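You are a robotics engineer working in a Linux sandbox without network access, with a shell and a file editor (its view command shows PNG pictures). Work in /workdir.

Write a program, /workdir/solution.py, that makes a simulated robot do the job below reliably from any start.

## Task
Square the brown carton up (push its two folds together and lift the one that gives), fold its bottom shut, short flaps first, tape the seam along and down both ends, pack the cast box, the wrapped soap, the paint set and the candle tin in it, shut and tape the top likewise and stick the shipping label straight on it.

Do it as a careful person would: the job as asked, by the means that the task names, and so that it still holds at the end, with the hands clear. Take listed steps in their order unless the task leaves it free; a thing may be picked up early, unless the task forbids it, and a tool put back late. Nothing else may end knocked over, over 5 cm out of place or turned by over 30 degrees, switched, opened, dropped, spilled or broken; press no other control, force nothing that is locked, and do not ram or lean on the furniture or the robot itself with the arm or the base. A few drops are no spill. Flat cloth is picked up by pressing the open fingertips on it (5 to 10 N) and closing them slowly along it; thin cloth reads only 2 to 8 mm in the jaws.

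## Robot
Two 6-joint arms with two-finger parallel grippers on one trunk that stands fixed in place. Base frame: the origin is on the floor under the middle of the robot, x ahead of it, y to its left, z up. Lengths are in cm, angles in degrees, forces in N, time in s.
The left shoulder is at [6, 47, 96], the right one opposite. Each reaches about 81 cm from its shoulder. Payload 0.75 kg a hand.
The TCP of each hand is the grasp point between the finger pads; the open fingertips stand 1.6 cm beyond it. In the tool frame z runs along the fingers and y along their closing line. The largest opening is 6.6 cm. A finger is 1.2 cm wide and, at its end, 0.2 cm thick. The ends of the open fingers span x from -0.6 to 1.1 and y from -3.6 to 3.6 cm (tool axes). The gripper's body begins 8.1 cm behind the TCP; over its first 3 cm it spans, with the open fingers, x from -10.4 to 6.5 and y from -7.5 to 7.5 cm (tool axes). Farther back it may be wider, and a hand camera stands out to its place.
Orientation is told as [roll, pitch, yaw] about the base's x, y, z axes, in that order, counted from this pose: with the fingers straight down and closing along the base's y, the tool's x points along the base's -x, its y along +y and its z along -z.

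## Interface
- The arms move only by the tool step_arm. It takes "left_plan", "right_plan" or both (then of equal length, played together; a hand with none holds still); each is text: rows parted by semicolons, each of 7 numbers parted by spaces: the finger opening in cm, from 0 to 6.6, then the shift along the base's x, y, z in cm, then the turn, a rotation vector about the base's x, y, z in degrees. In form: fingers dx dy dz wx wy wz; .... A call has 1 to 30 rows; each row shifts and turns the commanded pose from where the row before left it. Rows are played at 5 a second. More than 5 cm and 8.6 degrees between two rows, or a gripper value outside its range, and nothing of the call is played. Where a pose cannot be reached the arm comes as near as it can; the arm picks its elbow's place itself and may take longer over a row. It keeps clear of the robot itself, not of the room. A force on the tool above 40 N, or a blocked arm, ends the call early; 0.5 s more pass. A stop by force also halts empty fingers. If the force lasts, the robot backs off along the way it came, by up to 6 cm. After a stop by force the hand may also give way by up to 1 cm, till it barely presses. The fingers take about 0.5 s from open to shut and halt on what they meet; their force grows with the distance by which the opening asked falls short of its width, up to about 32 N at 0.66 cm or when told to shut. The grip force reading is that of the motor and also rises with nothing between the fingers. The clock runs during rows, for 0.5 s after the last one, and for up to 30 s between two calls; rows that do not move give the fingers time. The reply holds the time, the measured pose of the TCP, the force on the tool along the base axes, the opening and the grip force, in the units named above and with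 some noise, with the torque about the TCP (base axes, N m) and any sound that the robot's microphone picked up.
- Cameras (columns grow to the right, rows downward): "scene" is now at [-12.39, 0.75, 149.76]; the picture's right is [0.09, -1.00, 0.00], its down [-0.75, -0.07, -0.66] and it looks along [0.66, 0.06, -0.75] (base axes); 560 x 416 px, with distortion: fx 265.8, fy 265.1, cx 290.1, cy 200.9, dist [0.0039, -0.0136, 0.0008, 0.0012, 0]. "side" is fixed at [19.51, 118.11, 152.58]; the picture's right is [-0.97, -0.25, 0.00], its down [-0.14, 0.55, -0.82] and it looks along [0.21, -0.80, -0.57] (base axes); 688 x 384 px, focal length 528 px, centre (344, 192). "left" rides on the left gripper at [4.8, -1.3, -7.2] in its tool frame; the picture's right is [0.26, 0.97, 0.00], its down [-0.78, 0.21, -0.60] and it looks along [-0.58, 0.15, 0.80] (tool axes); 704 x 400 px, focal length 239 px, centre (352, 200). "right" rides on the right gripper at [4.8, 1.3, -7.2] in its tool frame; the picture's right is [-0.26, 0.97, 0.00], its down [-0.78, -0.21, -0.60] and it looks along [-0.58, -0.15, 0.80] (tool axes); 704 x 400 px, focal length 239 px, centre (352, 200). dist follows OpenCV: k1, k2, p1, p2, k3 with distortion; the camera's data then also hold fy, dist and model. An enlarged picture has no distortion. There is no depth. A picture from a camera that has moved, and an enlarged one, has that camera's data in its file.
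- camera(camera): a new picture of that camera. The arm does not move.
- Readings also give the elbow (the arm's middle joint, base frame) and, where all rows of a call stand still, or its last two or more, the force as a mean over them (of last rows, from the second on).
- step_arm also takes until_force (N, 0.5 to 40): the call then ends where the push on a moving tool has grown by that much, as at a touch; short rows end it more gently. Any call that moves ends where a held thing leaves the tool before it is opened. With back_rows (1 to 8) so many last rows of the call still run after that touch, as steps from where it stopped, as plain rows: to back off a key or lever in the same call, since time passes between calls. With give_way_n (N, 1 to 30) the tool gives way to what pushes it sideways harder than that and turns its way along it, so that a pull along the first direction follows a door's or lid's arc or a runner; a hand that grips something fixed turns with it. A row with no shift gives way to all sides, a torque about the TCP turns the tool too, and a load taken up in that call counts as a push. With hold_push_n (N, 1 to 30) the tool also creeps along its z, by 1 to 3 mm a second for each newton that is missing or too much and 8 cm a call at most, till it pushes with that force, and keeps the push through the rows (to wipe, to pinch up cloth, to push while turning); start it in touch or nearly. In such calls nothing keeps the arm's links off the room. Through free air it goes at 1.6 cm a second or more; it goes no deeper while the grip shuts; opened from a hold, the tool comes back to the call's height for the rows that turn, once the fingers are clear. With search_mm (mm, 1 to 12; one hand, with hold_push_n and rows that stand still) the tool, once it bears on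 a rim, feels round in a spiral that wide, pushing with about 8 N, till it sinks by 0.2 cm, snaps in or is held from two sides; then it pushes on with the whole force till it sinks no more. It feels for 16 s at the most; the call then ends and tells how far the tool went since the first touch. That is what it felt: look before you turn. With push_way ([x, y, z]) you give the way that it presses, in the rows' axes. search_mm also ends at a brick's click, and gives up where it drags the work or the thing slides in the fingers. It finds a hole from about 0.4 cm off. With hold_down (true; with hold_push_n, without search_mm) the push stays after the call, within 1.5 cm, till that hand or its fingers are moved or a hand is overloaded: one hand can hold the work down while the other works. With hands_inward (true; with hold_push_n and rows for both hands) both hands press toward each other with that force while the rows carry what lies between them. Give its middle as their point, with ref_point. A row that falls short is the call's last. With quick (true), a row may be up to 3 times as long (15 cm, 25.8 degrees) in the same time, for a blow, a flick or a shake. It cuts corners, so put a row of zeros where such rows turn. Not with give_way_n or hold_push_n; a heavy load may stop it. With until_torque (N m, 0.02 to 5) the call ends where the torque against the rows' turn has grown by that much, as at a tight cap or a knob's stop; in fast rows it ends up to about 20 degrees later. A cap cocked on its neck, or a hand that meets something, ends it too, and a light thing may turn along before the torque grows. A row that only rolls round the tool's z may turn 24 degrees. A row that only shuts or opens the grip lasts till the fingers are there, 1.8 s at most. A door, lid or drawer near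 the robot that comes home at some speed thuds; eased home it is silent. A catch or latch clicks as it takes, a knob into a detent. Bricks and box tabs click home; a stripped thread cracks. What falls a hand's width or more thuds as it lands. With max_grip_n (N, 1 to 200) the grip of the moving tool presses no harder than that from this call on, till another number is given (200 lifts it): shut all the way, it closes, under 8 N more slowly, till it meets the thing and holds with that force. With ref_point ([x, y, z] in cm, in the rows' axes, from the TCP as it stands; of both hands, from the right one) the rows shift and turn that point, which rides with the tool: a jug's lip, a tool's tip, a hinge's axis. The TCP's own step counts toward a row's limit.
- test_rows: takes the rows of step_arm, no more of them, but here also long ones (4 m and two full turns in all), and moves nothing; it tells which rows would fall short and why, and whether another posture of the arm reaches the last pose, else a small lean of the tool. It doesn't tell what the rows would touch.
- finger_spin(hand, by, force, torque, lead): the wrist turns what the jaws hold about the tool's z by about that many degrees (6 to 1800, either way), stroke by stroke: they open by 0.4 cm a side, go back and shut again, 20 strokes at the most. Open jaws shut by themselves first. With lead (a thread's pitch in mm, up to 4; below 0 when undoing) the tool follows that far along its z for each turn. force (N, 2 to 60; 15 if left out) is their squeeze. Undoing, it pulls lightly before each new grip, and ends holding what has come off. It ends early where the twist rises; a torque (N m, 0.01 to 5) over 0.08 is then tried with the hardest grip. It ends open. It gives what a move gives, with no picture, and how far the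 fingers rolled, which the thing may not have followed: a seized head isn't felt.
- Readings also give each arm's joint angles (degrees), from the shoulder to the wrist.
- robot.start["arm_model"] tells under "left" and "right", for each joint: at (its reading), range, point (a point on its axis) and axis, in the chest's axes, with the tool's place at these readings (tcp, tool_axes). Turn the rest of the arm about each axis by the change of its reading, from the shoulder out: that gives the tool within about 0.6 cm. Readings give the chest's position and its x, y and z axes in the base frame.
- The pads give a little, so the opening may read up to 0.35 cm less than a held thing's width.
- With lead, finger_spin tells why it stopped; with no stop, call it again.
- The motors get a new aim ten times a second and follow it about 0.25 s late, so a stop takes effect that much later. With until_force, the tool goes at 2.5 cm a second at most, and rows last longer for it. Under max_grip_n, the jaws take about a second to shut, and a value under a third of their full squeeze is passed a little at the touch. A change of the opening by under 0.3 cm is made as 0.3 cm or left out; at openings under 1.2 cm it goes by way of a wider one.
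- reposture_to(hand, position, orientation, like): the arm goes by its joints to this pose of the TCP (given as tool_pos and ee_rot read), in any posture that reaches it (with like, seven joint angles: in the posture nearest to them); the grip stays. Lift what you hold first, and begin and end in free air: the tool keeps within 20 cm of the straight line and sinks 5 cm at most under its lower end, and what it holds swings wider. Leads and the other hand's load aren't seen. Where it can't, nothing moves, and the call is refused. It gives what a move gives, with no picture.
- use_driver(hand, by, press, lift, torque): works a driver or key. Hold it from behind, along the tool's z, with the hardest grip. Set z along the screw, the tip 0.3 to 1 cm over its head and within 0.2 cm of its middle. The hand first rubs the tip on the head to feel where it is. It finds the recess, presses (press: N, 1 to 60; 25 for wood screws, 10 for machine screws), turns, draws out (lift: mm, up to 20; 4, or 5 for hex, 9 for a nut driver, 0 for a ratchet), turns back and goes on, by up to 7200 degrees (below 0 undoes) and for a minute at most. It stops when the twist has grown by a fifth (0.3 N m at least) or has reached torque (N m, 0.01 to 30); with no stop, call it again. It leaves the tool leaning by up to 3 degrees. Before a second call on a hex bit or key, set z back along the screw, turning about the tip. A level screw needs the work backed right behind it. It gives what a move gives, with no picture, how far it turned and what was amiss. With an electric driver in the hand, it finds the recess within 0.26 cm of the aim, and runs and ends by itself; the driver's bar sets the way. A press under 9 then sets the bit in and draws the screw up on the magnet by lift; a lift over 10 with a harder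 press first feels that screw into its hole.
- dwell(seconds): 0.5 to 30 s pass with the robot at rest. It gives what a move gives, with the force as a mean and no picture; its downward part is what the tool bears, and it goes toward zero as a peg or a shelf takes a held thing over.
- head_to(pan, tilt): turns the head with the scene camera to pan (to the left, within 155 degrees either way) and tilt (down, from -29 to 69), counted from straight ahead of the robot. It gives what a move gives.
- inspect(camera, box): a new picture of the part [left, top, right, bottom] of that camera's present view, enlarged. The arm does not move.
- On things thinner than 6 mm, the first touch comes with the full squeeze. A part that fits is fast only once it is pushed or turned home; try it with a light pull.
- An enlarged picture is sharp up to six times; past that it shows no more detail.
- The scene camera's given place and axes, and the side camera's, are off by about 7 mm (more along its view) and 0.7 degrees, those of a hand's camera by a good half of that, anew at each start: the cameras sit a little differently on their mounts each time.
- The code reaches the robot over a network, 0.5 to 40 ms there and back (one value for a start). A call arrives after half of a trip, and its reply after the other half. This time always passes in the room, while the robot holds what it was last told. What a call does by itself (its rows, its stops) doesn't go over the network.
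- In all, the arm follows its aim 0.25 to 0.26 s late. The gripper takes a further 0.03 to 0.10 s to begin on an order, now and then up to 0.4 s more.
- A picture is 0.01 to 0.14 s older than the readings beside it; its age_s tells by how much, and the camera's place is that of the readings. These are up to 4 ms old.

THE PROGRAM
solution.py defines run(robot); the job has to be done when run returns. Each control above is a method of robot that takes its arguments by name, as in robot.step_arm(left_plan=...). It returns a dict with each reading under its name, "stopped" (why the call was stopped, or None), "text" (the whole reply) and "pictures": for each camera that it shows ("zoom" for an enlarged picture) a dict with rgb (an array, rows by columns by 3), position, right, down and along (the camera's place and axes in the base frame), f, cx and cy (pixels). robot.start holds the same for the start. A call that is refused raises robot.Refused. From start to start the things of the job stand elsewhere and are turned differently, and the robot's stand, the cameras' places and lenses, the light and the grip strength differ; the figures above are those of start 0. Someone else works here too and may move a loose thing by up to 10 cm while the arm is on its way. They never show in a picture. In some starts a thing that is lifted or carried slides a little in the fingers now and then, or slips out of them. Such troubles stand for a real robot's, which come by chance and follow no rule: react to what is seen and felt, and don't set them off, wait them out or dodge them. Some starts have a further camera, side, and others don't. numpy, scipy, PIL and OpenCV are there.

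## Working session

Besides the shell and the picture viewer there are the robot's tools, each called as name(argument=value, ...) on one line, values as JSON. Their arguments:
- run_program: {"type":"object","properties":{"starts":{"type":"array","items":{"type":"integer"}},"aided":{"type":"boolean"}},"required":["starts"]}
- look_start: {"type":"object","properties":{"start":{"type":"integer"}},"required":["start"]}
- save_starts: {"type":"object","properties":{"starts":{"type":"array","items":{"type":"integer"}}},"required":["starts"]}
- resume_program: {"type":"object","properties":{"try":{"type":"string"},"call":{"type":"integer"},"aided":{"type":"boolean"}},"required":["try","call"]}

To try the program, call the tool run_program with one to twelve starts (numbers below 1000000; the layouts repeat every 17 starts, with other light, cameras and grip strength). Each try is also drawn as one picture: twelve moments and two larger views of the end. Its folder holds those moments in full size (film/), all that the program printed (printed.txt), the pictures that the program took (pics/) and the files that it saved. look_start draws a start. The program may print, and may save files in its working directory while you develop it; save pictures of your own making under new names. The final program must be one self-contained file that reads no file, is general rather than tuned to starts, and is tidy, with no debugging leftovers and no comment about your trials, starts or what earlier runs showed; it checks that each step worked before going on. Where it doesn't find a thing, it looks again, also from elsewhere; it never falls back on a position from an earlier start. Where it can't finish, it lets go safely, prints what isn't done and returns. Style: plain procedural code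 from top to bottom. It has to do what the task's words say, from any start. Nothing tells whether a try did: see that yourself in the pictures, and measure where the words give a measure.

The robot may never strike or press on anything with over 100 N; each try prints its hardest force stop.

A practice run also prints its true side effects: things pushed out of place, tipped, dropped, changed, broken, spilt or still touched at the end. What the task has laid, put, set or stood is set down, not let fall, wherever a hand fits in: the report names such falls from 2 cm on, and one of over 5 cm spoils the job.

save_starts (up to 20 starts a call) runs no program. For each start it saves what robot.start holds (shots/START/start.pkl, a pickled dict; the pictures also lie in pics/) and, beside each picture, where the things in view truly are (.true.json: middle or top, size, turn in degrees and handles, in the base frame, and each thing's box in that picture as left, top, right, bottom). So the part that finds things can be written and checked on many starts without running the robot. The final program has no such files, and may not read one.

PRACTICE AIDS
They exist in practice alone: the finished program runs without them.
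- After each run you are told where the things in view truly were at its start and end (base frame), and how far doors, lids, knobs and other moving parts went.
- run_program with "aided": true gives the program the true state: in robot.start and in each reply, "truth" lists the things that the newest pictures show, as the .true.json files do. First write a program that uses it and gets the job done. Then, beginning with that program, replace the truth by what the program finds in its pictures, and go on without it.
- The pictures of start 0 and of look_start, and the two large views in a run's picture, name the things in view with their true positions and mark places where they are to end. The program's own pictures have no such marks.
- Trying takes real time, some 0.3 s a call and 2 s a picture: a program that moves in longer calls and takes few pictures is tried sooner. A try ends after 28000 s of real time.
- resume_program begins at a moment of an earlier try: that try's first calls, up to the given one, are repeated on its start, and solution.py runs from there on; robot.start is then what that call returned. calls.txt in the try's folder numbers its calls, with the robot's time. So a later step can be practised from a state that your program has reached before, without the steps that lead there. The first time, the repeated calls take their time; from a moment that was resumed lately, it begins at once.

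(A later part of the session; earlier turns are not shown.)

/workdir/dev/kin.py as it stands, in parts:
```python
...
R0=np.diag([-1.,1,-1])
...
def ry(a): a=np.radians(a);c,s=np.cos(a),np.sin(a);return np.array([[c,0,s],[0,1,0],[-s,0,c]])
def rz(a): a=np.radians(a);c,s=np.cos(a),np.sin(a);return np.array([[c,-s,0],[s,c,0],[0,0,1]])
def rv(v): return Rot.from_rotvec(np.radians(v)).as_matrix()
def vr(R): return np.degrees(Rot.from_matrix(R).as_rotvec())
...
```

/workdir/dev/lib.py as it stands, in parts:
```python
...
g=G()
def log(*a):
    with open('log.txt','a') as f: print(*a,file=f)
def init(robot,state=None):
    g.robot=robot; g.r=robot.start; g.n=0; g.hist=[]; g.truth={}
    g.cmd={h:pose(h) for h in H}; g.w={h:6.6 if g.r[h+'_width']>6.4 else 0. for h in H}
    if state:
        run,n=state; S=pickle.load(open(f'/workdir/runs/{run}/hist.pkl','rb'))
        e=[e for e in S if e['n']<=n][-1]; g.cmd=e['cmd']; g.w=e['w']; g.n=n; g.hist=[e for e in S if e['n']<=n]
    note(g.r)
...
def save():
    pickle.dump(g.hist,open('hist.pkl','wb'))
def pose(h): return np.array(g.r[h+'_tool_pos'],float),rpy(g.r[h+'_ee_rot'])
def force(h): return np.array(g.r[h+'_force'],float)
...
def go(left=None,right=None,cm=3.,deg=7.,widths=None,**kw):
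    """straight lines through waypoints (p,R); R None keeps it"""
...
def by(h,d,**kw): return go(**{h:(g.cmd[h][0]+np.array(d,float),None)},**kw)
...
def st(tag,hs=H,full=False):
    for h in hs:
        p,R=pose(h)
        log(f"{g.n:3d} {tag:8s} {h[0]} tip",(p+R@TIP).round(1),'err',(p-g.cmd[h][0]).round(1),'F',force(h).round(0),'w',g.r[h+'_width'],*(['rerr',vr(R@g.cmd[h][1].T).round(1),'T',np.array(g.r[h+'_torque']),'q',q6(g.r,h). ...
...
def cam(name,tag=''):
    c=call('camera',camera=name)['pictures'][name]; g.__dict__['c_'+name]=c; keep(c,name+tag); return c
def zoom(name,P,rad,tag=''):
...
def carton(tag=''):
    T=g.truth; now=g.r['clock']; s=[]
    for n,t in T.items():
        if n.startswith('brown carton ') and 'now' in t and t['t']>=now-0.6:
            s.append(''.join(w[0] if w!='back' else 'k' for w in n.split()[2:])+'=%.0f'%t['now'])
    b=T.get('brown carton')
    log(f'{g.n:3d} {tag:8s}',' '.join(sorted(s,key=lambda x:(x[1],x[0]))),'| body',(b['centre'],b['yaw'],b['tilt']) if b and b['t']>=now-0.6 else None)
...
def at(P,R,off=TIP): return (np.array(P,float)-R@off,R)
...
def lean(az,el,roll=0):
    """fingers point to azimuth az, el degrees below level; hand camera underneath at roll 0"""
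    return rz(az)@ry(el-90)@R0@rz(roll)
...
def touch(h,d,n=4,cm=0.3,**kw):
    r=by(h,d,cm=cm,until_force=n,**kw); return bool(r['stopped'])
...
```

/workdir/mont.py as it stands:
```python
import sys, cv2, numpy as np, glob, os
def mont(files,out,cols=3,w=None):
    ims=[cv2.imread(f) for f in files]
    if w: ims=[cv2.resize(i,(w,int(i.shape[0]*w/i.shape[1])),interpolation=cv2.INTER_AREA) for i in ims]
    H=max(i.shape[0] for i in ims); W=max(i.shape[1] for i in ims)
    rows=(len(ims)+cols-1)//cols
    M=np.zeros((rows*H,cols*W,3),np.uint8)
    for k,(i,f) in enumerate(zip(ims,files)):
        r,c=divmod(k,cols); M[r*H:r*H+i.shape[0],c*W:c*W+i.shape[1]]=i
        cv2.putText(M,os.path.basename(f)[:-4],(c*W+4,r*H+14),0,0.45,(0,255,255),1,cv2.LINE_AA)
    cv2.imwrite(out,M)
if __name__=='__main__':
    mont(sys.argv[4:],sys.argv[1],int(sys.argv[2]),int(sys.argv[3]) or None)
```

View /workdir/v/a.png

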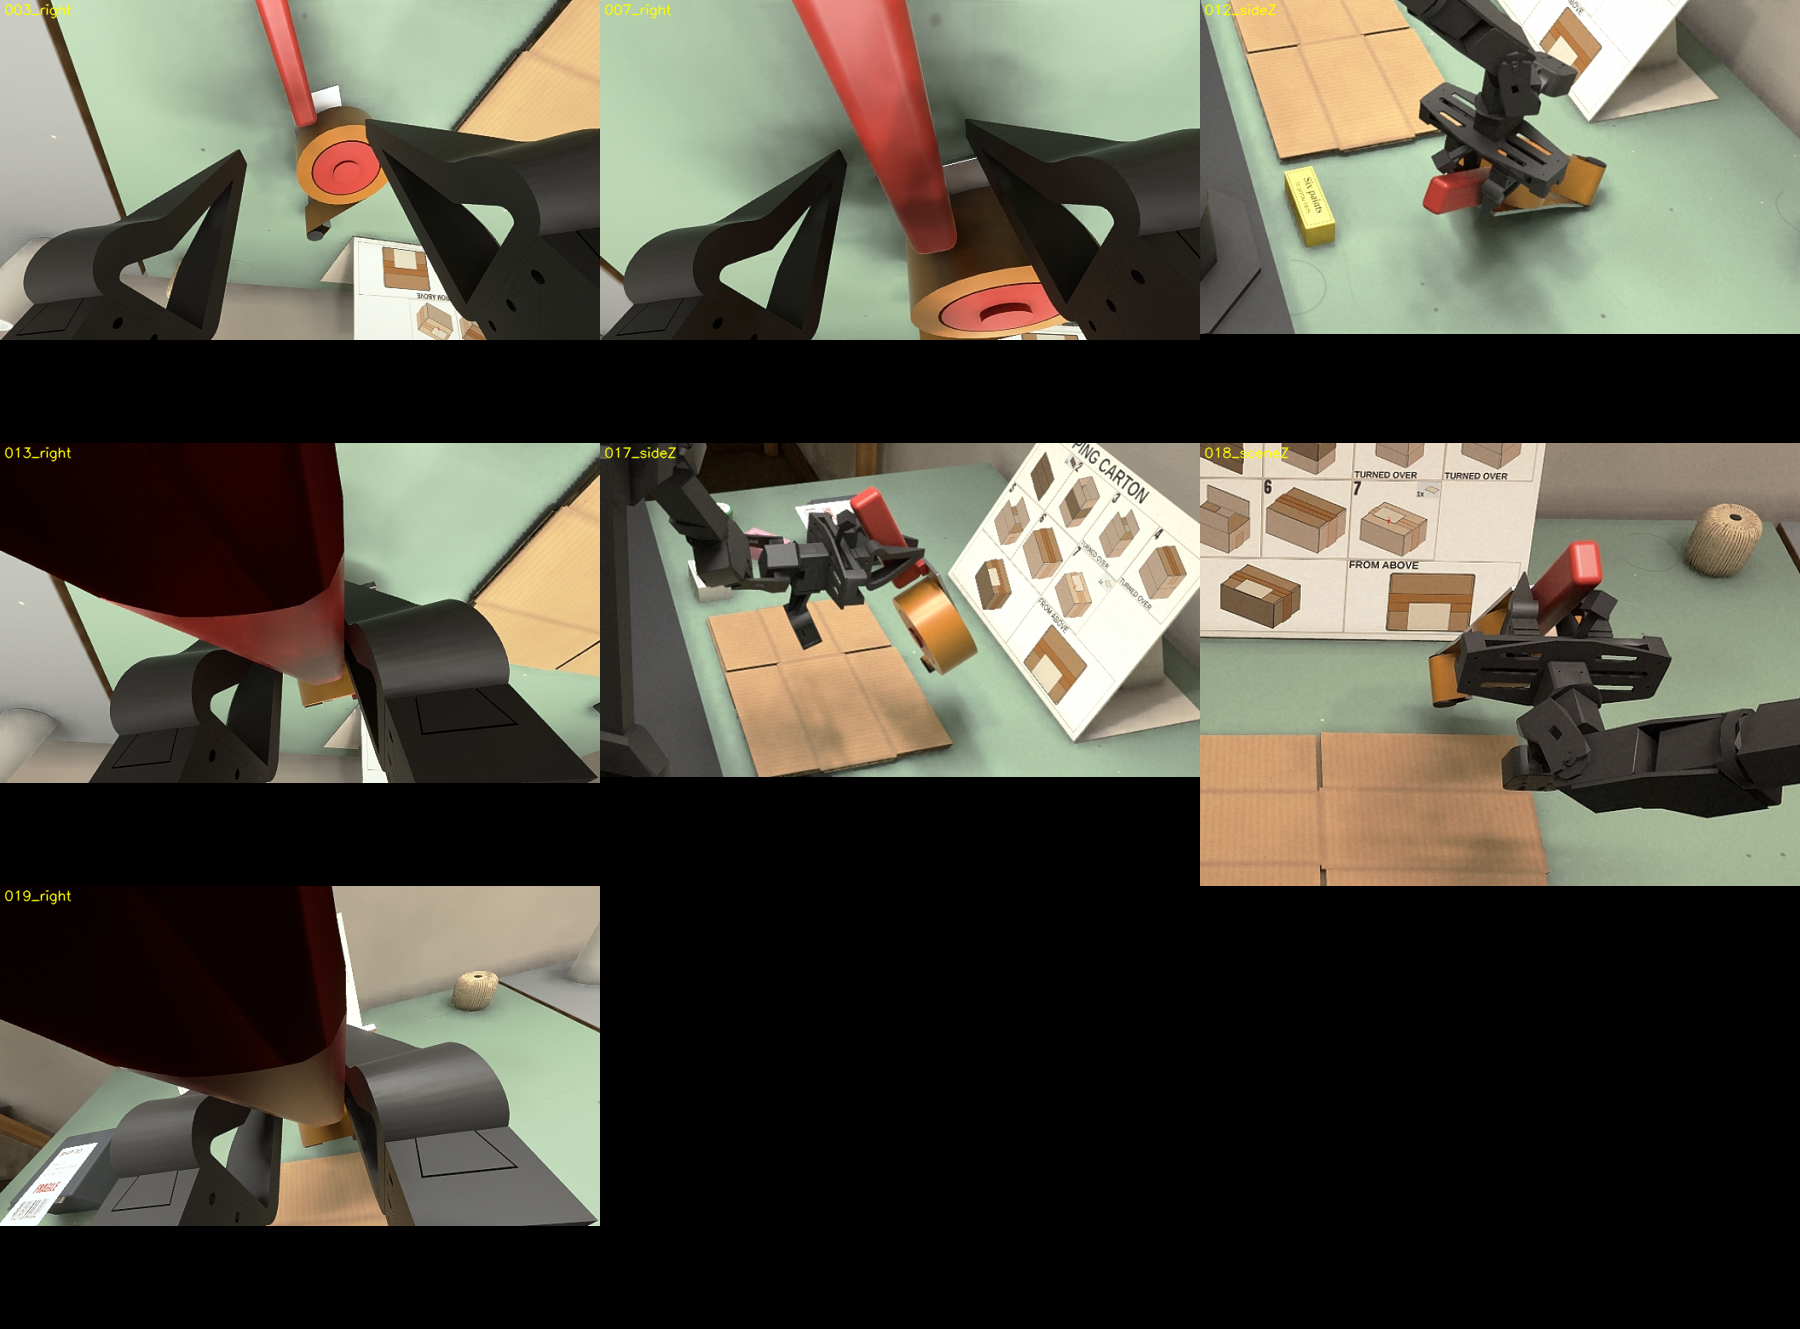

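```bash
cd /workdir; ls; cat dev/lib.py; cat dev/kin.py; cat show
```

```text
dev
mont.py
pics
runs
shots
show
solution.py
start0
v
import numpy as np, pickle, cv2, os, json, time
from kin import *
np.set_printoptions(precision=2,suppress=True,linewidth=170)
H=('left','right')
class G: pass
g=G()
def log(*a):
    with open('log.txt','a') as f: print(*a,file=f)
def init(robot,state=None):
    g.robot=robot; g.r=robot.start; g.n=0; g.hist=[]; g.truth={}
    g.cmd={h:pose(h) for h in H}; g.w={h:6.6 if g.r[h+'_width']>6.4 else 0. for h in H}
    if state:
        run,n=state; S=pickle.load(open(f'/workdir/runs/{run}/hist.pkl','rb'))
        e=[e for e in S if e['n']<=n][-1]; g.cmd=e['cmd']; g.w=e['w']; g.n=n; g.hist=[e for e in S if e['n']<=n]
    note(g.r)
def note(r):
    for t in r.get('truth',[]): g.truth[t['name']]=dict(t,t=r.get('clock',g.r['clock']))
def call(name,**kw):
    r=getattr(g.robot,name)(**kw)
    if name!='test_rows': g.n+=1
    note(r)
    if 'left_tool_pos' in r: g.r=r
    g.hist.append(dict(n=g.n,name=name,kw=kw,r={k:v for k,v in r.items() if k!='pictures'},cmd=dict(g.cmd),w=dict(g.w)))
    return r
def save():
    pickle.dump(g.hist,open('hist.pkl','wb'))
def pose(h): return np.array(g.r[h+'_tool_pos'],float),rpy(g.r[h+'_ee_rot'])
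def force(h): return np.array(g.r[h+'_force'],float)
def interp(a,b,t): return a[0]+(b[0]-a[0])*t, rv(vr(b[1]@a[1].T)*t)@a[1]
def nsteps(a,b,cm,deg): return max(1,int(np.ceil(max(np.linalg.norm(b[0]-a[0])/cm,np.linalg.norm(vr(b[1]@a[1].T))/deg)-1e-6)))
def play(paths,widths=None,**kw):
    """paths: hand -> list of absolute (p,R), one per row"""
    n=max(len(v) for v in paths.values())
    for h in paths: paths[h]=list(paths[h])+[paths[h][-1]]*(n-len(paths[h]))
    for h,w in (widths or {}).items(): g.w[h]=w
    k=int(np.ceil(n/30)); m=int(np.ceil(n/k))
    for i in range(0,n,m):
        plans={}
        for h,path in paths.items():
            rows=[];p,R=g.cmd[h]
            for p2,R2 in path[i:i+m]:
                d=np.round(p2-p,3); w=np.round(vr(R2@R.T),3); p=p+d; R=rv(w)@R
                rows.append(' '.join('%.3f'%v for v in (g.w[h],*d,*w)))
            plans[h+'_plan']='; '.join(rows); g.cmd[h]=(p,R)
        r=call('step_arm',**plans,**kw)
        extra=[l for l in r['text'].split('\n') if not l.startswith(('left_','right_','clock','chest','head','left joints','right joints','stops so far','stopped in'))]
        if r['stopped'] or extra: log('   !',g.n,(r['stopped'] or '')[:95],extra or '')
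        if r['stopped']:
            for h in paths: g.cmd[h]=aim(h)
            g.hist[-1]['cmd']=dict(g.cmd)
            return r
    return r
KP=None
def aim(h):
    if KP is None: return pose(h)
    q=q6(g.r,h); tau=jac(h,q).T@np.r_[g.r[h+'_force'],g.r[h+'_torque']]
    p,R=pose(h); d=jac(h,q)@(-tau/KP)
    return p+d[:3]*100, rv(np.degrees(d[3:]))@R
def go(left=None,right=None,cm=3.,deg=7.,widths=None,**kw):
    """straight lines through waypoints (p,R); R None keeps it"""
    W={h:([v] if isinstance(v,tuple) else list(v)) for h,v in (('left',left),('right',right)) if v is not None}
    n=max(len(v) for v in W.values()); paths={h:[] for h in W}; cur={h:g.cmd[h] for h in W}
    for i in range(n):
        nxt={}
        for h in W:
            p,R=W[h][min(i,len(W[h])-1)]
            nxt[h]=(cur[h][0] if p is None else np.array(p,float),cur[h][1] if R is None else R)
        k=max(nsteps(cur[h],nxt[h],cm,deg) for h in W)
        for h in W: paths[h]+=[interp(cur[h],nxt[h],(j+1)/k) for j in range(k)]
        cur=nxt
    return play(paths,widths,**kw)
def by(h,d,**kw): return go(**{h:(g.cmd[h][0]+np.array(d,float),None)},**kw)
def grip(h,w,rows=1,**kw): return play({h:[g.cmd[h]]*rows},{h:w},**kw)
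def repose(h,p,R,flip=False):
    q=ik(h,p,R,flip)
    r=call('reposture_to',hand=h,position=[float(v) for v in p],orientation=[float(v) for v in to_rpy(R)],like=[float(v) for v in np.insert(q,2,0)])
    g.cmd[h]=(np.array(p,float),R); g.hist[-1]['cmd']=dict(g.cmd)
    if r['stopped']: log('   !',r['stopped'])
    return r
def st(tag,hs=H,full=False):
    for h in hs:
        p,R=pose(h)
        log(f"{g.n:3d} {tag:8s} {h[0]} tip",(p+R@TIP).round(1),'err',(p-g.cmd[h][0]).round(1),'F',force(h).round(0),'w',g.r[h+'_width'],*(['rerr',vr(R@g.cmd[h][1].T).round(1),'T',np.array(g.r[h+'_torque']),'q',q6(g.r,h).round(0)] if full else []))
def proj(c,P):
    d=np.atleast_2d(P)-c['position']; z=d@c['along']; x=d@c['right']/z; y=d@c['down']/z
    if 'dist' in c:
        k1,k2,p1,p2,k3=c['dist']; r2=x*x+y*y; k=1+k1*r2+k2*r2**2+k3*r2**3
        x,y=x*k+2*p1*x*y+p2*(r2+2*x*x),y*k+p1*(r2+2*y*y)+2*p2*x*y
    return np.column_stack([c['cx']+c['f']*x,c['cy']+c.get('fy',c['f'])*y])
def keep(c,name):
    os.makedirs('my',exist_ok=True); b=f'my/{g.n:03d}_{name}'
    cv2.imwrite(b+'.png',c['rgb'][:,:,::-1]); pickle.dump(dict({k:v for k,v in c.items() if k!='rgb'},r={k:v for k,v in g.r.items() if k!='pictures'},truth=dict(g.truth)),open(b+'.pkl','wb'))
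def cam(name,tag=''):
    c=call('camera',camera=name)['pictures'][name]; g.__dict__['c_'+name]=c; keep(c,name+tag); return c
def zoom(name,P,rad,tag=''):
    c=g.__dict__.get('c_'+name) if name in('scene','side') else None
    if c is None: c=g.robot.start['pictures'].get(name) if name in('scene','side') else None
    if c is None: c=cam(name)
    g.__dict__['c_'+name]=c
    u,v=proj(c,np.array(P,float))[0]; Hh,Ww=c['rgb'].shape[:2]
    b=min(c['f']*rad/((np.array(P)-c['position'])@c['along']),Hh/2-1); a=b*Ww/Hh
    u=np.clip(u,a,Ww-a); v=np.clip(v,b,Hh-b)
    z=call('inspect',camera=name,box=[int(u-a),int(v-b),int(u+a),int(v+b)])['pictures']['zoom']; keep(z,name+'Z'+tag); return z
def carton(tag=''):
    T=g.truth; now=g.r['clock']; s=[]
    for n,t in T.items():
        if n.startswith('brown carton ') and 'now' in t and t['t']>=now-0.6:
            s.append(''.join(w[0] if w!='back' else 'k' for w in n.split()[2:])+'=%.0f'%t['now'])
    b=T.get('brown carton')
    log(f'{g.n:3d} {tag:8s}',' '.join(sorted(s,key=lambda x:(x[1],x[0]))),'| body',(b['centre'],b['yaw'],b['tilt']) if b and b['t']>=now-0.6 else None)
TIP=np.array([0.25,0,1.6])
def at(P,R,off=TIP): return (np.array(P,float)-R@off,R)
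def tip(h,off=TIP): p,R=pose(h); return p+R@off
def ctip(h,off=TIP): p,R=g.cmd[h]; return p+R@off
def lean(az,el,roll=0):
    """fingers point to azimuth az, el degrees below level; hand camera underneath at roll 0"""
    return rz(az)@ry(el-90)@R0@rz(roll)
def look(tag,P=None,rad=22):
    if P is not None: zoom('scene',P,rad,tag); zoom('side',P,rad,tag)
    else: cam('scene',tag); cam('side',tag)
    carton(tag)
def touch(h,d,n=4,cm=0.3,**kw):
    r=by(h,d,cm=cm,until_force=n,**kw); return bool(r['stopped'])
def settle(hs,n=1):
    for _ in range(n):
        tg={h:g.cmd[h] for h in hs}
        play({h:[(2*tg[h][0]-pose(h)[0],tg[h][1])] for h in hs})
def frame0():
    t=g.truth['brown carton inside']; a=t['yaw']+90; Rc=rz(a); c=np.array(t['top'],float)+Rc@[4.2,0,0]; c[2]=74
    return c,a,Rc
def loadpic(b):
    if b.endswith('.png'): b=b[:-4]
    c=pickle.load(open(b+'.pkl','rb')) if os.path.exists(b+'.pkl') else {k:(np.array(v) if isinstance(v,list) else v) for k,v in json.load(open(b+'.json')).items()}
    c['rgb']=cv2.imread(b+'.png')[:,:,::-1].copy(); return c
def ray(c,uv):
    uv=np.atleast_2d(uv).astype(float); xy=(uv-[c['cx'],c['cy']])/[c['f'],c.get('fy',c['f'])]
    if 'dist' in c: xy=cv2.undistortPoints(xy[:,None],np.eye(3),np.array(c['dist'],float))[:,0]
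    return xy[:,:1]*c['right']+xy[:,1:]*c['down']+c['along']
def onz(c,uv,z):
    d=ray(c,uv); return c['position']+d*((z-c['position'][2])/d[:,2])[:,None]
def thing(n):
    t=g.truth.get(n); log(f'{g.n:3d}',n,t and (t['centre'],t['yaw'],t['tilt'],t.get('handles'),t['foot_top_z'],'age %.1f'%(g.r['clock']-t['t'])))
def fine(h,P,n=2):
    """bring the measured TCP to P"""
    for _ in range(n):
        e=np.array(P)-pose(h)[0]
        if np.abs(e).max()>0.15: by(h,e)
import numpy as np
from scipy.spatial.transform import Rotation as Rot
SH={'left':np.array([6.,47,96]),'right':np.array([6.,-47,96])}
SG={'left':-1.,'right':1.}
LIM=np.array([[-175,175],[-104,70],[2,178],[-175,175],[-105,126],[-175,175.]])
R0=np.diag([-1.,1,-1])
def rx(a): a=np.radians(a);c,s=np.cos(a),np.sin(a);return np.array([[1,0,0],[0,c,-s],[0,s,c]])
def ry(a): a=np.radians(a);c,s=np.cos(a),np.sin(a);return np.array([[c,0,s],[0,1,0],[-s,0,c]])
def rz(a): a=np.radians(a);c,s=np.cos(a),np.sin(a);return np.array([[c,-s,0],[s,c,0],[0,0,1]])
def rv(v): return Rot.from_rotvec(np.radians(v)).as_matrix()
def vr(R): return np.degrees(Rot.from_matrix(R).as_rotvec())
def rpy(e): return rz(e[2])@ry(e[1])@rx(e[0])@R0
def to_rpy(R): return Rot.from_matrix(R@R0.T).as_euler('xyz',degrees=True)
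UA=np.array([5.955,0,30.0]); FA=30.0; HA=19.98
def fk(h,q,full=False):
    s=SG[h]; R1=rz(s*q[0]); R2=R1@ry(q[1]); e=SH[h]+R2@UA; R3=R2@ry(q[2]); w=e+R3[:,2]*FA
    R4=R3@rz(s*q[3]); R5=R4@ry(q[4]); R6=R5@rz(s*q[5]); p=w+R6[:,2]*HA
    if not full: return p,R6
    ax=np.array([[0,0,s],R1[:,1],R1[:,1],s*R3[:,2],R4[:,1],s*R6[:,2]]); pt=np.array([SH[h],SH[h],e,w,w,w])
    return p,R6,ax,pt
def jac(h,q):
    p,R,ax,pt=fk(h,q,True)
    return np.vstack([np.cross(ax,(p-pt)/100).T,ax.T])
def ik(h,p,R,flip=False):
    s=SG[h]; w=np.asarray(p)-R[:,2]*HA-SH[h]; a=np.degrees(np.arctan2(w[1],w[0])); r=np.hypot(w[0],w[1]); d=np.hypot(r,w[2]); L=np.linalg.norm(UA)
    c=(d*d-L*L-FA*FA)/(2*L*FA)
    if abs(c)>1: return None
    b=np.arccos(c); up=np.degrees(np.arctan2(r,w[2])-np.arctan2(FA*np.sin(b),L+FA*np.cos(b))); off=np.degrees(np.arctan2(UA[0],UA[2]))
    q2=up-off; q3=np.degrees(b)+off
    M=(rz(a)@ry(q2+q3)).T@R
    q5=np.degrees(np.arccos(np.clip(M[2,2],-1,1))); q4=np.degrees(np.arctan2(M[1,2],M[0,2])); q6=np.degrees(np.arctan2(M[2,1],-M[2,0]))
    if flip: q5=-q5; q4=(q4+360)%360-180; q6=(q6+360)%360-180
    return np.array([s*a,q2,q3,s*q4,q5,s*q6])
def margin(q): return -1 if q is None else float(np.min(np.minimum(q-LIM[:,0],LIM[:,1]-q)))
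def tool(z,y):
    z=np.array(z,float);z/=np.linalg.norm(z);y=np.array(y,float);y-=z*(y@z);y/=np.linalg.norm(y)
    return np.column_stack([np.cross(y,z),y,z])
def q6(r,h): return np.delete(np.array(r[h+'_joint angles'],float),2)
#!/bin/bash
# show [cols] [width]: log + montage of the newest run
cd /workdir; R=$(ls -d runs/* | sort -V | tail -1); echo $R; cat $R/log.txt 2>/dev/null; grep -A30 Traceback $R/printed.txt
F=$(ls $R/my/*${3}*.png 2>/dev/null); [ -n "$F" ] && python3 mont.py v/a.png ${1:-4} ${2:-480} $F; tail -1 $R/calls.txt; date +%H:%M
```

```bash
cd /workdir; cat solution.py; ls runs; ls runs/014_start5 runs/014_start5/my; cat runs/014_start5/log.txt
```

```text
import sys; sys.path.insert(0,'/workdir/dev')
from lib import *
def run(robot):
    init(robot)
    try: main()
    finally: save()
def main():
    O=np.array([42.9,-44.4,74]); Rg=rz(32); R=Rg@R0
    P=O+Rg@[-6.0,-1.72,0]+[0.7,0,0]
    go(left=([35,45,108],R0),right=(P+[0,0,14],R)); cam('scene'); cam('right')
    go(right=(P+[0,0,5],R)); touch('right',[0,0,-5],14); st('dn',['right'],1)
    by('right',[0,0,0.5]); st('up',['right'],1); cam('right')
    grip('right',0); st('g',['right'],1); log(g.r['right_gripper_force']); cam('scene'); thing('red tape gun')
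    by('right',[0,0,10],cm=1); st('lift',['right'],1); thing('red tape gun')
    call('dwell',seconds=3); st('dw',['right'],1); thing('red tape gun'); zoom('side',P+[4,4,10],18); cam('right')
    Ru=tool([1,0,0],[0,-1,0])
    go(right=[([42,-40,100],None),([42,-22,102],Ru)],cm=2,deg=4); st('upr',['right'],1); cam('scene'); thing('red tape gun')
    zoom('side',[42,-22,92],20); zoom('scene',[42,-22,92],20); cam('right')
002_start5
003_start5
004_start5
005_start5
006_start5
007_start5
008_start5
009_start5
010_start5
011_start5
012_start11
013_start11
014_start5
runs/014_start5:
calls.txt
film
film.png
hist.pkl
log.txt
my
pics
printed.txt
solution.py

runs/014_start5/my:
002_scene.pkl
002_scene.png
003_right.pkl
003_right.png
007_right.pkl
007_right.png
009_scene.pkl
009_scene.png
012_sideZ.pkl
012_sideZ.png
013_right.pkl
013_right.png
016_scene.pkl
016_scene.png
017_sideZ.pkl
017_sideZ.png
018_sceneZ.pkl
018_sceneZ.png
019_right.pkl
019_right.png
   ! 5 stopped in row 17 (right hand): the force on the tool changed by as much as was asked; the comm 
  5 dn       r tip [ 39.4 -49.2  74. ] err [0. 0. 0.] F [-2.  1.  8.] w 6.55 rerr [0. 0. 0.] T [-0.4  -0.18 -0.04] q [ -4.  24. 124.   2.  33. -38.]
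  6 up       r tip [ 39.2 -49.2  74.1] err [-0.2  0.  -0.5] F [ 2.  0. -3.] w 6.61 rerr [0.  0.5 0.5] T [-0.04 -0.2   0.03] q [ -4.  24. 124.   2.  33. -38.]
  8 g        r tip [ 39.1 -49.2  74.1] err [-0.3  0.  -0.5] F [1. 1. 1.] w 2.0 rerr [0.1 0.8 0.8] T [-0.09 -0.03  0.09] q [ -4.  24. 124.   2.  33. -38.]
32.8
  9 red tape gun ([43.2, -44.9, 76.9], 31.0, 0, [[36.0, -51.1, 76.9]], [74.0, 79.8], 'age 0.0')
 10 lift     r tip [ 38.8 -49.2  83.3] err [-0.6  0.  -1.2] F [-1.  1. -8.] w 1.97 rerr [0.3 2.  0.6] T [-0.15 -0.04 -0.03] q [ -4.  10. 121.   2.  52. -38.]
 10 red tape gun ([43.0, -44.7, 83.4], 30.0, 29, [[36.9, -50.3, 88.0]], [73.2, 93.6], 'age 0.0')
 11 dw       r tip [ 38.9 -49.2  83.4] err [-0.4 -0.  -1.1] F [ 0.  0. -7.] w 1.97 rerr [0.2 1.9 0.6] T [-0.16 -0.01 -0.01] q [ -4.  10. 120.   2.  52. -38.]
 11 red tape gun ([43.1, -44.7, 83.5], 30.0, 29, [[37.0, -50.3, 88.1]], [73.2, 93.8], 'age 0.0')
 15 upr      r tip [ 44.  -22.  101.6] err [ 0.4  0.  -0.6] F [ 2.  4. -5.] w 1.97 rerr [-0.6  2.2 -0. ] T [ 0.07 -0.01 -0.17] q [  57.    8.  131. -115.   67.  -37.]
 16 red tape gun ([43.5, -24.3, 94.9], 2.0, 117, [[39.2, -22.8, 103.2]], [79.8, 110.1], 'age 0.0')
```

View /workdir/start0/pics/000_scene.png

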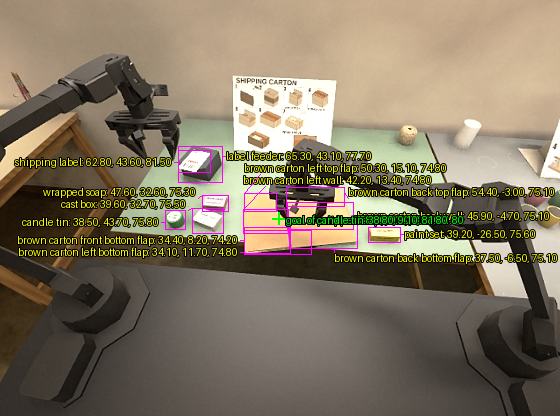

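```bash
cd /workdir; python3 mont.py v/a.png 2 800 runs/014_start5/my/012_sideZ.png runs/014_start5/my/017_sideZ.png runs/014_start5/my/018_sceneZ.png runs/014_start5/my/003_right.png; ls pics v; python3 - <<'E'
import json
t=json.load(open('/workdir/shots/5/pics/000_scene.true.json')) if __import__('os').path.exists('/workdir/shots/5/pics/000_scene.true.json') else None
import glob; print(glob.glob('/workdir/shots/5/**',recursive=True))
for x in (t if isinstance(t,list) else t.get('things',t)): print(x)
E
```

```text
pics:

v:
a.png
b.png
['/workdir/shots/5/', '/workdir/shots/5/start.pkl', '/workdir/shots/5/pics', '/workdir/shots/5/pics/000_scene.png', '/workdir/shots/5/pics/000_left.json', '/workdir/shots/5/pics/000_left.png', '/workdir/shots/5/pics/000_side.true.json', '/workdir/shots/5/pics/000_scene.json', '/workdir/shots/5/pics/000_scene.true.json', '/workdir/shots/5/pics/000_right.true.json', '/workdir/shots/5/pics/000_right.png', '/workdir/shots/5/pics/000_left.true.json', '/workdir/shots/5/pics/000_side.json', '/workdir/shots/5/pics/000_right.json', '/workdir/shots/5/pics/000_side.png']
{'name': 'cast box', 'centre': [25.5, 17.5, 75.5], 'size': [8.4, 5.4, 3.0], 'yaw': -88.0, 'tilt': 0, 'foot_top_z': [74.0, 77.0], 'box': [220, 230, 252, 252]}
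{'name': 'brown carton inside', 'top': [31.3, -2.5, 81.8], 'size': [20.8, 13.8], 'yaw': -90.0}
{'name': 'wrapped soap', 'centre': [36.0, 25.9, 75.3], 'size': [7.8, 5.2, 2.6], 'yaw': 129.0, 'tilt': 0, 'foot_top_z': [74.0, 76.6], 'box': [198, 197, 229, 225]}
{'name': 'paint set', 'centre': [24.5, -37.0, 75.6], 'size': [9.2, 3.4, 3.2], 'yaw': -88.0, 'tilt': 0, 'foot_top_z': [74.0, 77.2], 'box': [407, 240, 446, 256]}
{'name': 'candle tin', 'centre': [30.4, 36.7, 75.8], 'size': [5.4, 5.4, 3.7], 'yaw': 179.0, 'tilt': 0, 'foot_top_z': [74.0, 77.7], 'box': [163, 214, 185, 236]}
{'name': 'shipping label', 'centre': [47.5, 23.0, 81.5], 'size': [7.6, 11.4, 0.0], 'yaw': -90.0, 'tilt': 0, 'foot_top_z': [81.4, 81.6], 'box': [210, 157, 240, 185]}
{'name': 'label feeder', 'centre': [50.1, 23.0, 77.7], 'size': [12.0, 11.8, 7.5], 'yaw': -90.0, 'tilt': 0, 'foot_top_z': [74.0, 81.5], 'box': [206, 152, 249, 191]}
{'name': 'brown carton left wall', 'centre': [35.5, 1.0, 74.8], 'moves': 'turns', 'axis': [-1.0, 0.0, 0.0], 'pivot': [35.5, -6.5, 74.9], 'now': 2.0, 'shut_open': [90.0, 0.0], 'box': [267, 203, 317, 228]}
{'name': 'brown carton back wall', 'centre': [35.5, -17.5, 75.1], 'moves': 'turns', 'axis': [-1.0, 0.0, 0.0], 'pivot': [35.5, -28.5, 74.9], 'now': 178.0, 'shut_open': [90.0, 0.0], 'box': [316, 202, 391, 231]}
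{'name': 'brown carton front bottom flap', 'centre': [26.9, -2.5, 74.2], 'handles': [[23.9, 1.1, 74.2]], 'moves': 'turns', 'axis': [0.0, 1.0, 0.0], 'pivot': [30.7, -2.5, 74.2], 'now': 0.0, 'shut_open': [90.0, 0.0], 'box': [267, 230, 342, 253]}
{'name': 'brown carton left bottom flap', 'centre': [27.3, 1.0, 74.8], 'handles': [[24.3, -1.4, 74.9]], 'moves': 'turns', 'axis': [0.0, -1.0, 0.03], 'pivot': [31.1, 1.0, 74.8], 'now': 0.0, 'shut_open': [90.0, 0.0], 'box': [267, 227, 317, 250]}
{'name': 'brown carton back bottom flap', 'centre': [26.9, -17.5, 75.1], 'handles': [[23.9, -21.1, 75.1]], 'moves': 'turns', 'axis': [0.0, -1.0, 0.0], 'pivot': [30.7, -17.5, 75.1], 'now': 0.0, 'shut_open': [90.0, 0.0], 'box': [319, 228, 396, 253]}
{'name': 'brown carton front top flap', 'centre': [44.1, -2.5, 74.2], 'handles': [[47.1, -2.5, 74.2]], 'moves': 'turns', 'axis': [0.0, -1.0, 0.0], 'pivot': [40.3, -2.5, 74.2], 'now': 0.0, 'shut_open': [90.0, 0.0], 'box': [315, 185, 317, 203]}
{'name': 'brown carton left top flap', 'centre': [43.7, 1.0, 74.8], 'handles': [[46.7, 1.0, 74.8]], 'moves': 'turns', 'axis': [0.0, 1.0, -0.03], 'pivot': [39.9, 1.0, 74.8], 'now': 0.0, 'shut_open': [90.0, 0.0], 'box': [271, 184, 315, 204]}
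{'name': 'brown carton back top flap', 'centre': [44.1, -17.5, 75.1], 'handles': [[47.1, -17.5, 75.1]], 'moves': 'turns', 'axis': [0.0, 1.0, 0.0], 'pivot': [40.3, -17.5, 75.1], 'now': 0.0, 'shut_open': [90.0, 0.0], 'box': [317, 184, 384, 204]}
{'name': 'brown carton right wall', 'centre': [35.5, -21.0, 74.4], 'moves': 'turns', 'axis': [-1.0, 0.0, 0.0], 'pivot': [35.5, -13.5, 74.3], 'now': 2.0, 'shut_open': [90.0, 0.0]}
```

View /workdir/v/a.png

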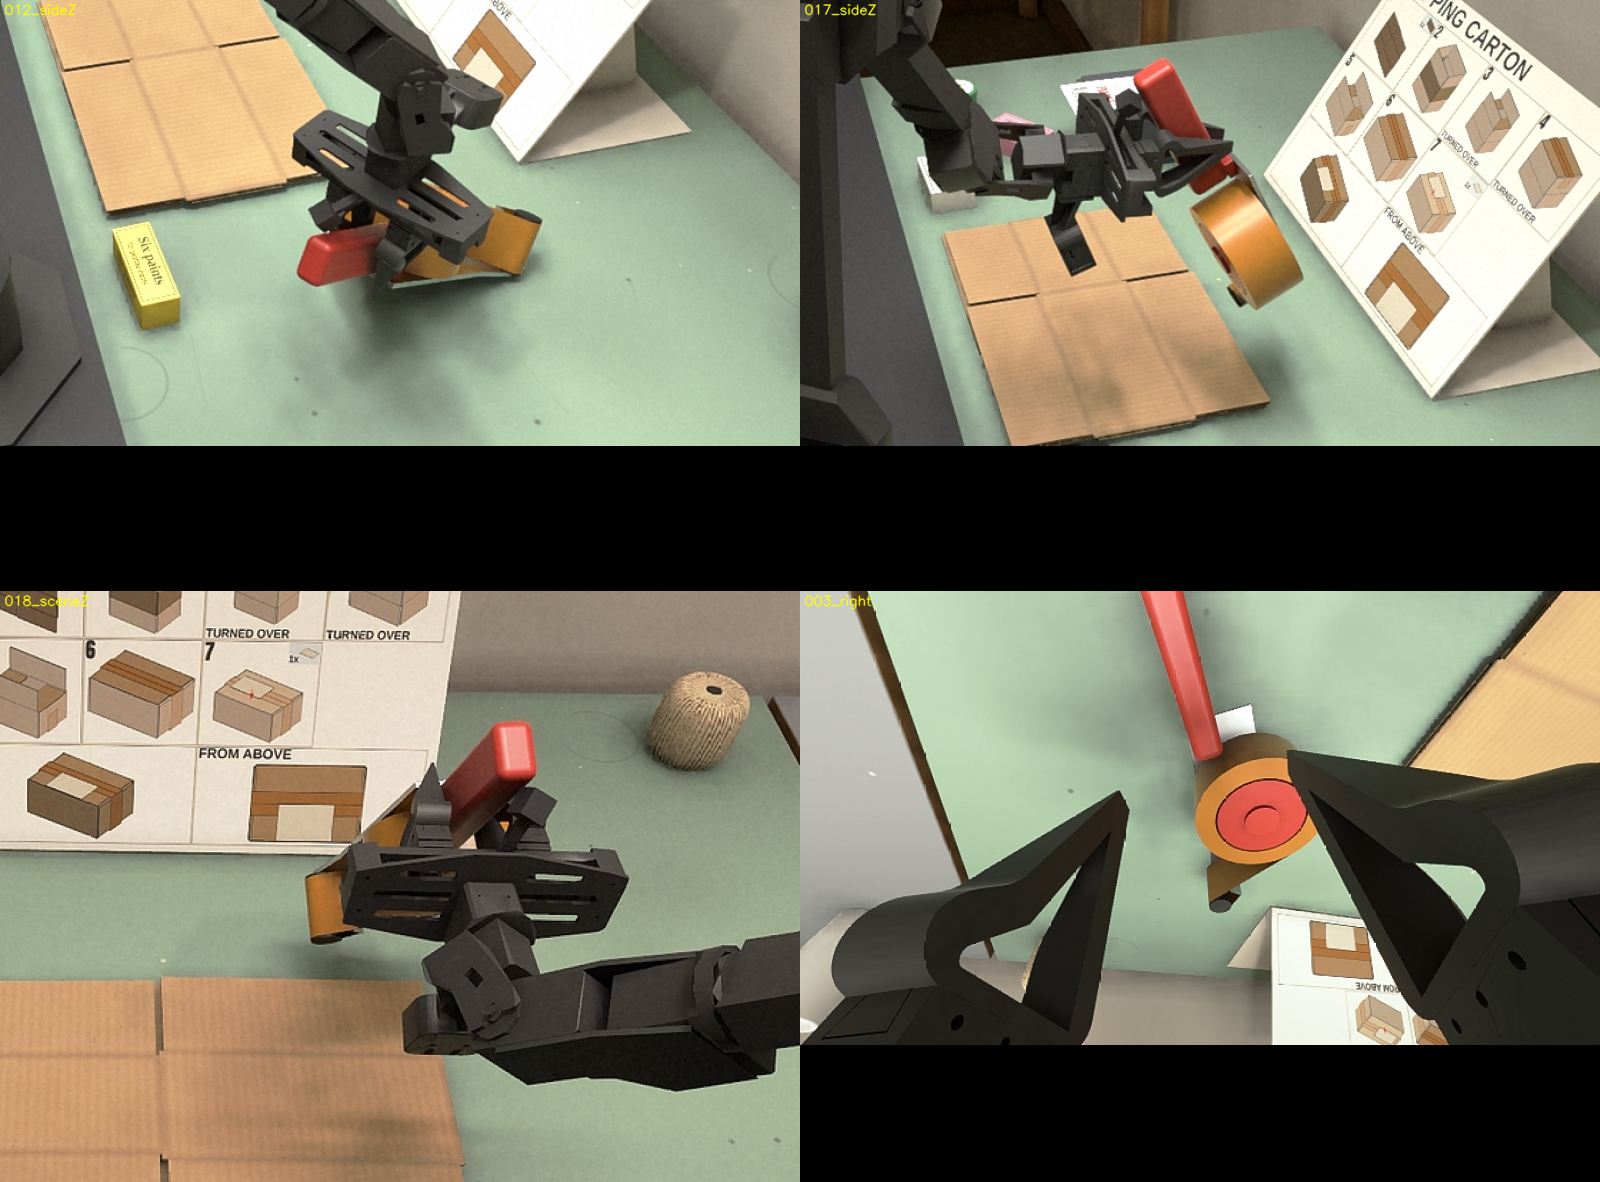

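```bash
cd /workdir; cat >> dev/lib.py <<'E'
from scipy.optimize import least_squares
GH=np.array([-9.36,-1.66,0]); ROL=np.array([14.15,-5.05,0.1])
def gunpose(R_guess):
    t=g.truth['red tape gun']; c=np.array(t['centre'],float); hd=np.array(t['handles'][0],float)-c
    def f(w):
        R=rv(w)@R_guess; A=np.abs(R[2])@[15.35,6.25,2.9]
        return np.r_[(R@GH-hd)/0.06,(np.degrees(np.arccos(np.clip(R[2,2],-1,1)))-t['tilt'])/0.4,(A-(t['foot_top_z'][1]-t['foot_top_z'][0])/2)/0.15,w/30]
    return c,rv(least_squares(f,np.zeros(3)).x)@R_guess
def gun(tag,h='right',pic=True):
    if pic: cam('scene',tag)
    p,R=pose(h); c,Rg=gunpose(R@g.Rrel); g.Rrel=R.T@Rg; g.prel=R.T@(c-p)
    log(f'{g.n:3d} {tag:7s} roller',(c+Rg@ROL).round(1),'gx',Rg[:,0].round(2),'rel',vr(g.Rrel@R0).round(0),(g.Rrel.T@-g.prel).round(1),'err',(p-g.cmd[h][0]).round(1),'F',force(h).round(0),'T',np.array(g.r[h+'_torque']),'w',g.r[h+'_width'])
    return c,Rg
def gunR(az,lean):
    """gun travelling toward azimuth az, handle leaning forward by lean"""
    return rz(az)@ry(lean)@np.column_stack([[0,0,-1],[-1,0,0],[0,1,0]])
def gunat(P,Rg):
    R=Rg@g.Rrel.T; return (np.array(P,float)-Rg@ROL-R@g.prel,R)
E
cat > solution.py <<'E'
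import sys; sys.path.insert(0,'/workdir/dev')
from lib import *
def run(robot):
    init(robot,('014_start5',19))
    try: main()
    finally: save()
def main():
    g.Rrel=ry(-28)@R0
    g.Rrel=R0@ry(28)
    gun('s')
    Rg=gunR(90,0); log(np.linalg.det(Rg))
    L=lean(-60,60)
    go(left=at([27,4,80],L),right=gunat([38,-24,82],Rg),cm=2,deg=4,widths={'left':0})
    touch('left',[0,0,-7],16); st('l',['left'])
    gun('a'); go(right=gunat([38,-24,78],Rg),cm=1); gun('b'); zoom('side',[38,-22,78],8,'b')
    go(right=gunat([38,-24,76.0],Rg),cm=0.5); gun('c'); zoom('side',[38,-22,78],8,'c')
    by('right',[0,0,-0.6]); gun('d')
    for i in range(4):
        by('right',[0,3,0],cm=0.6); gun('m%d'%i)
        if i%2: zoom('side',[38,-18,78],12,'m'); zoom('scene',[38,-18,78],12,'m')
    by('right',[0,0,4],cm=0.6); gun('up'); zoom('side',[38,-16,78],12,'up'); zoom('scene',[38,-16,78],12,'up'); carton()
E
```

```text
(no output)
```

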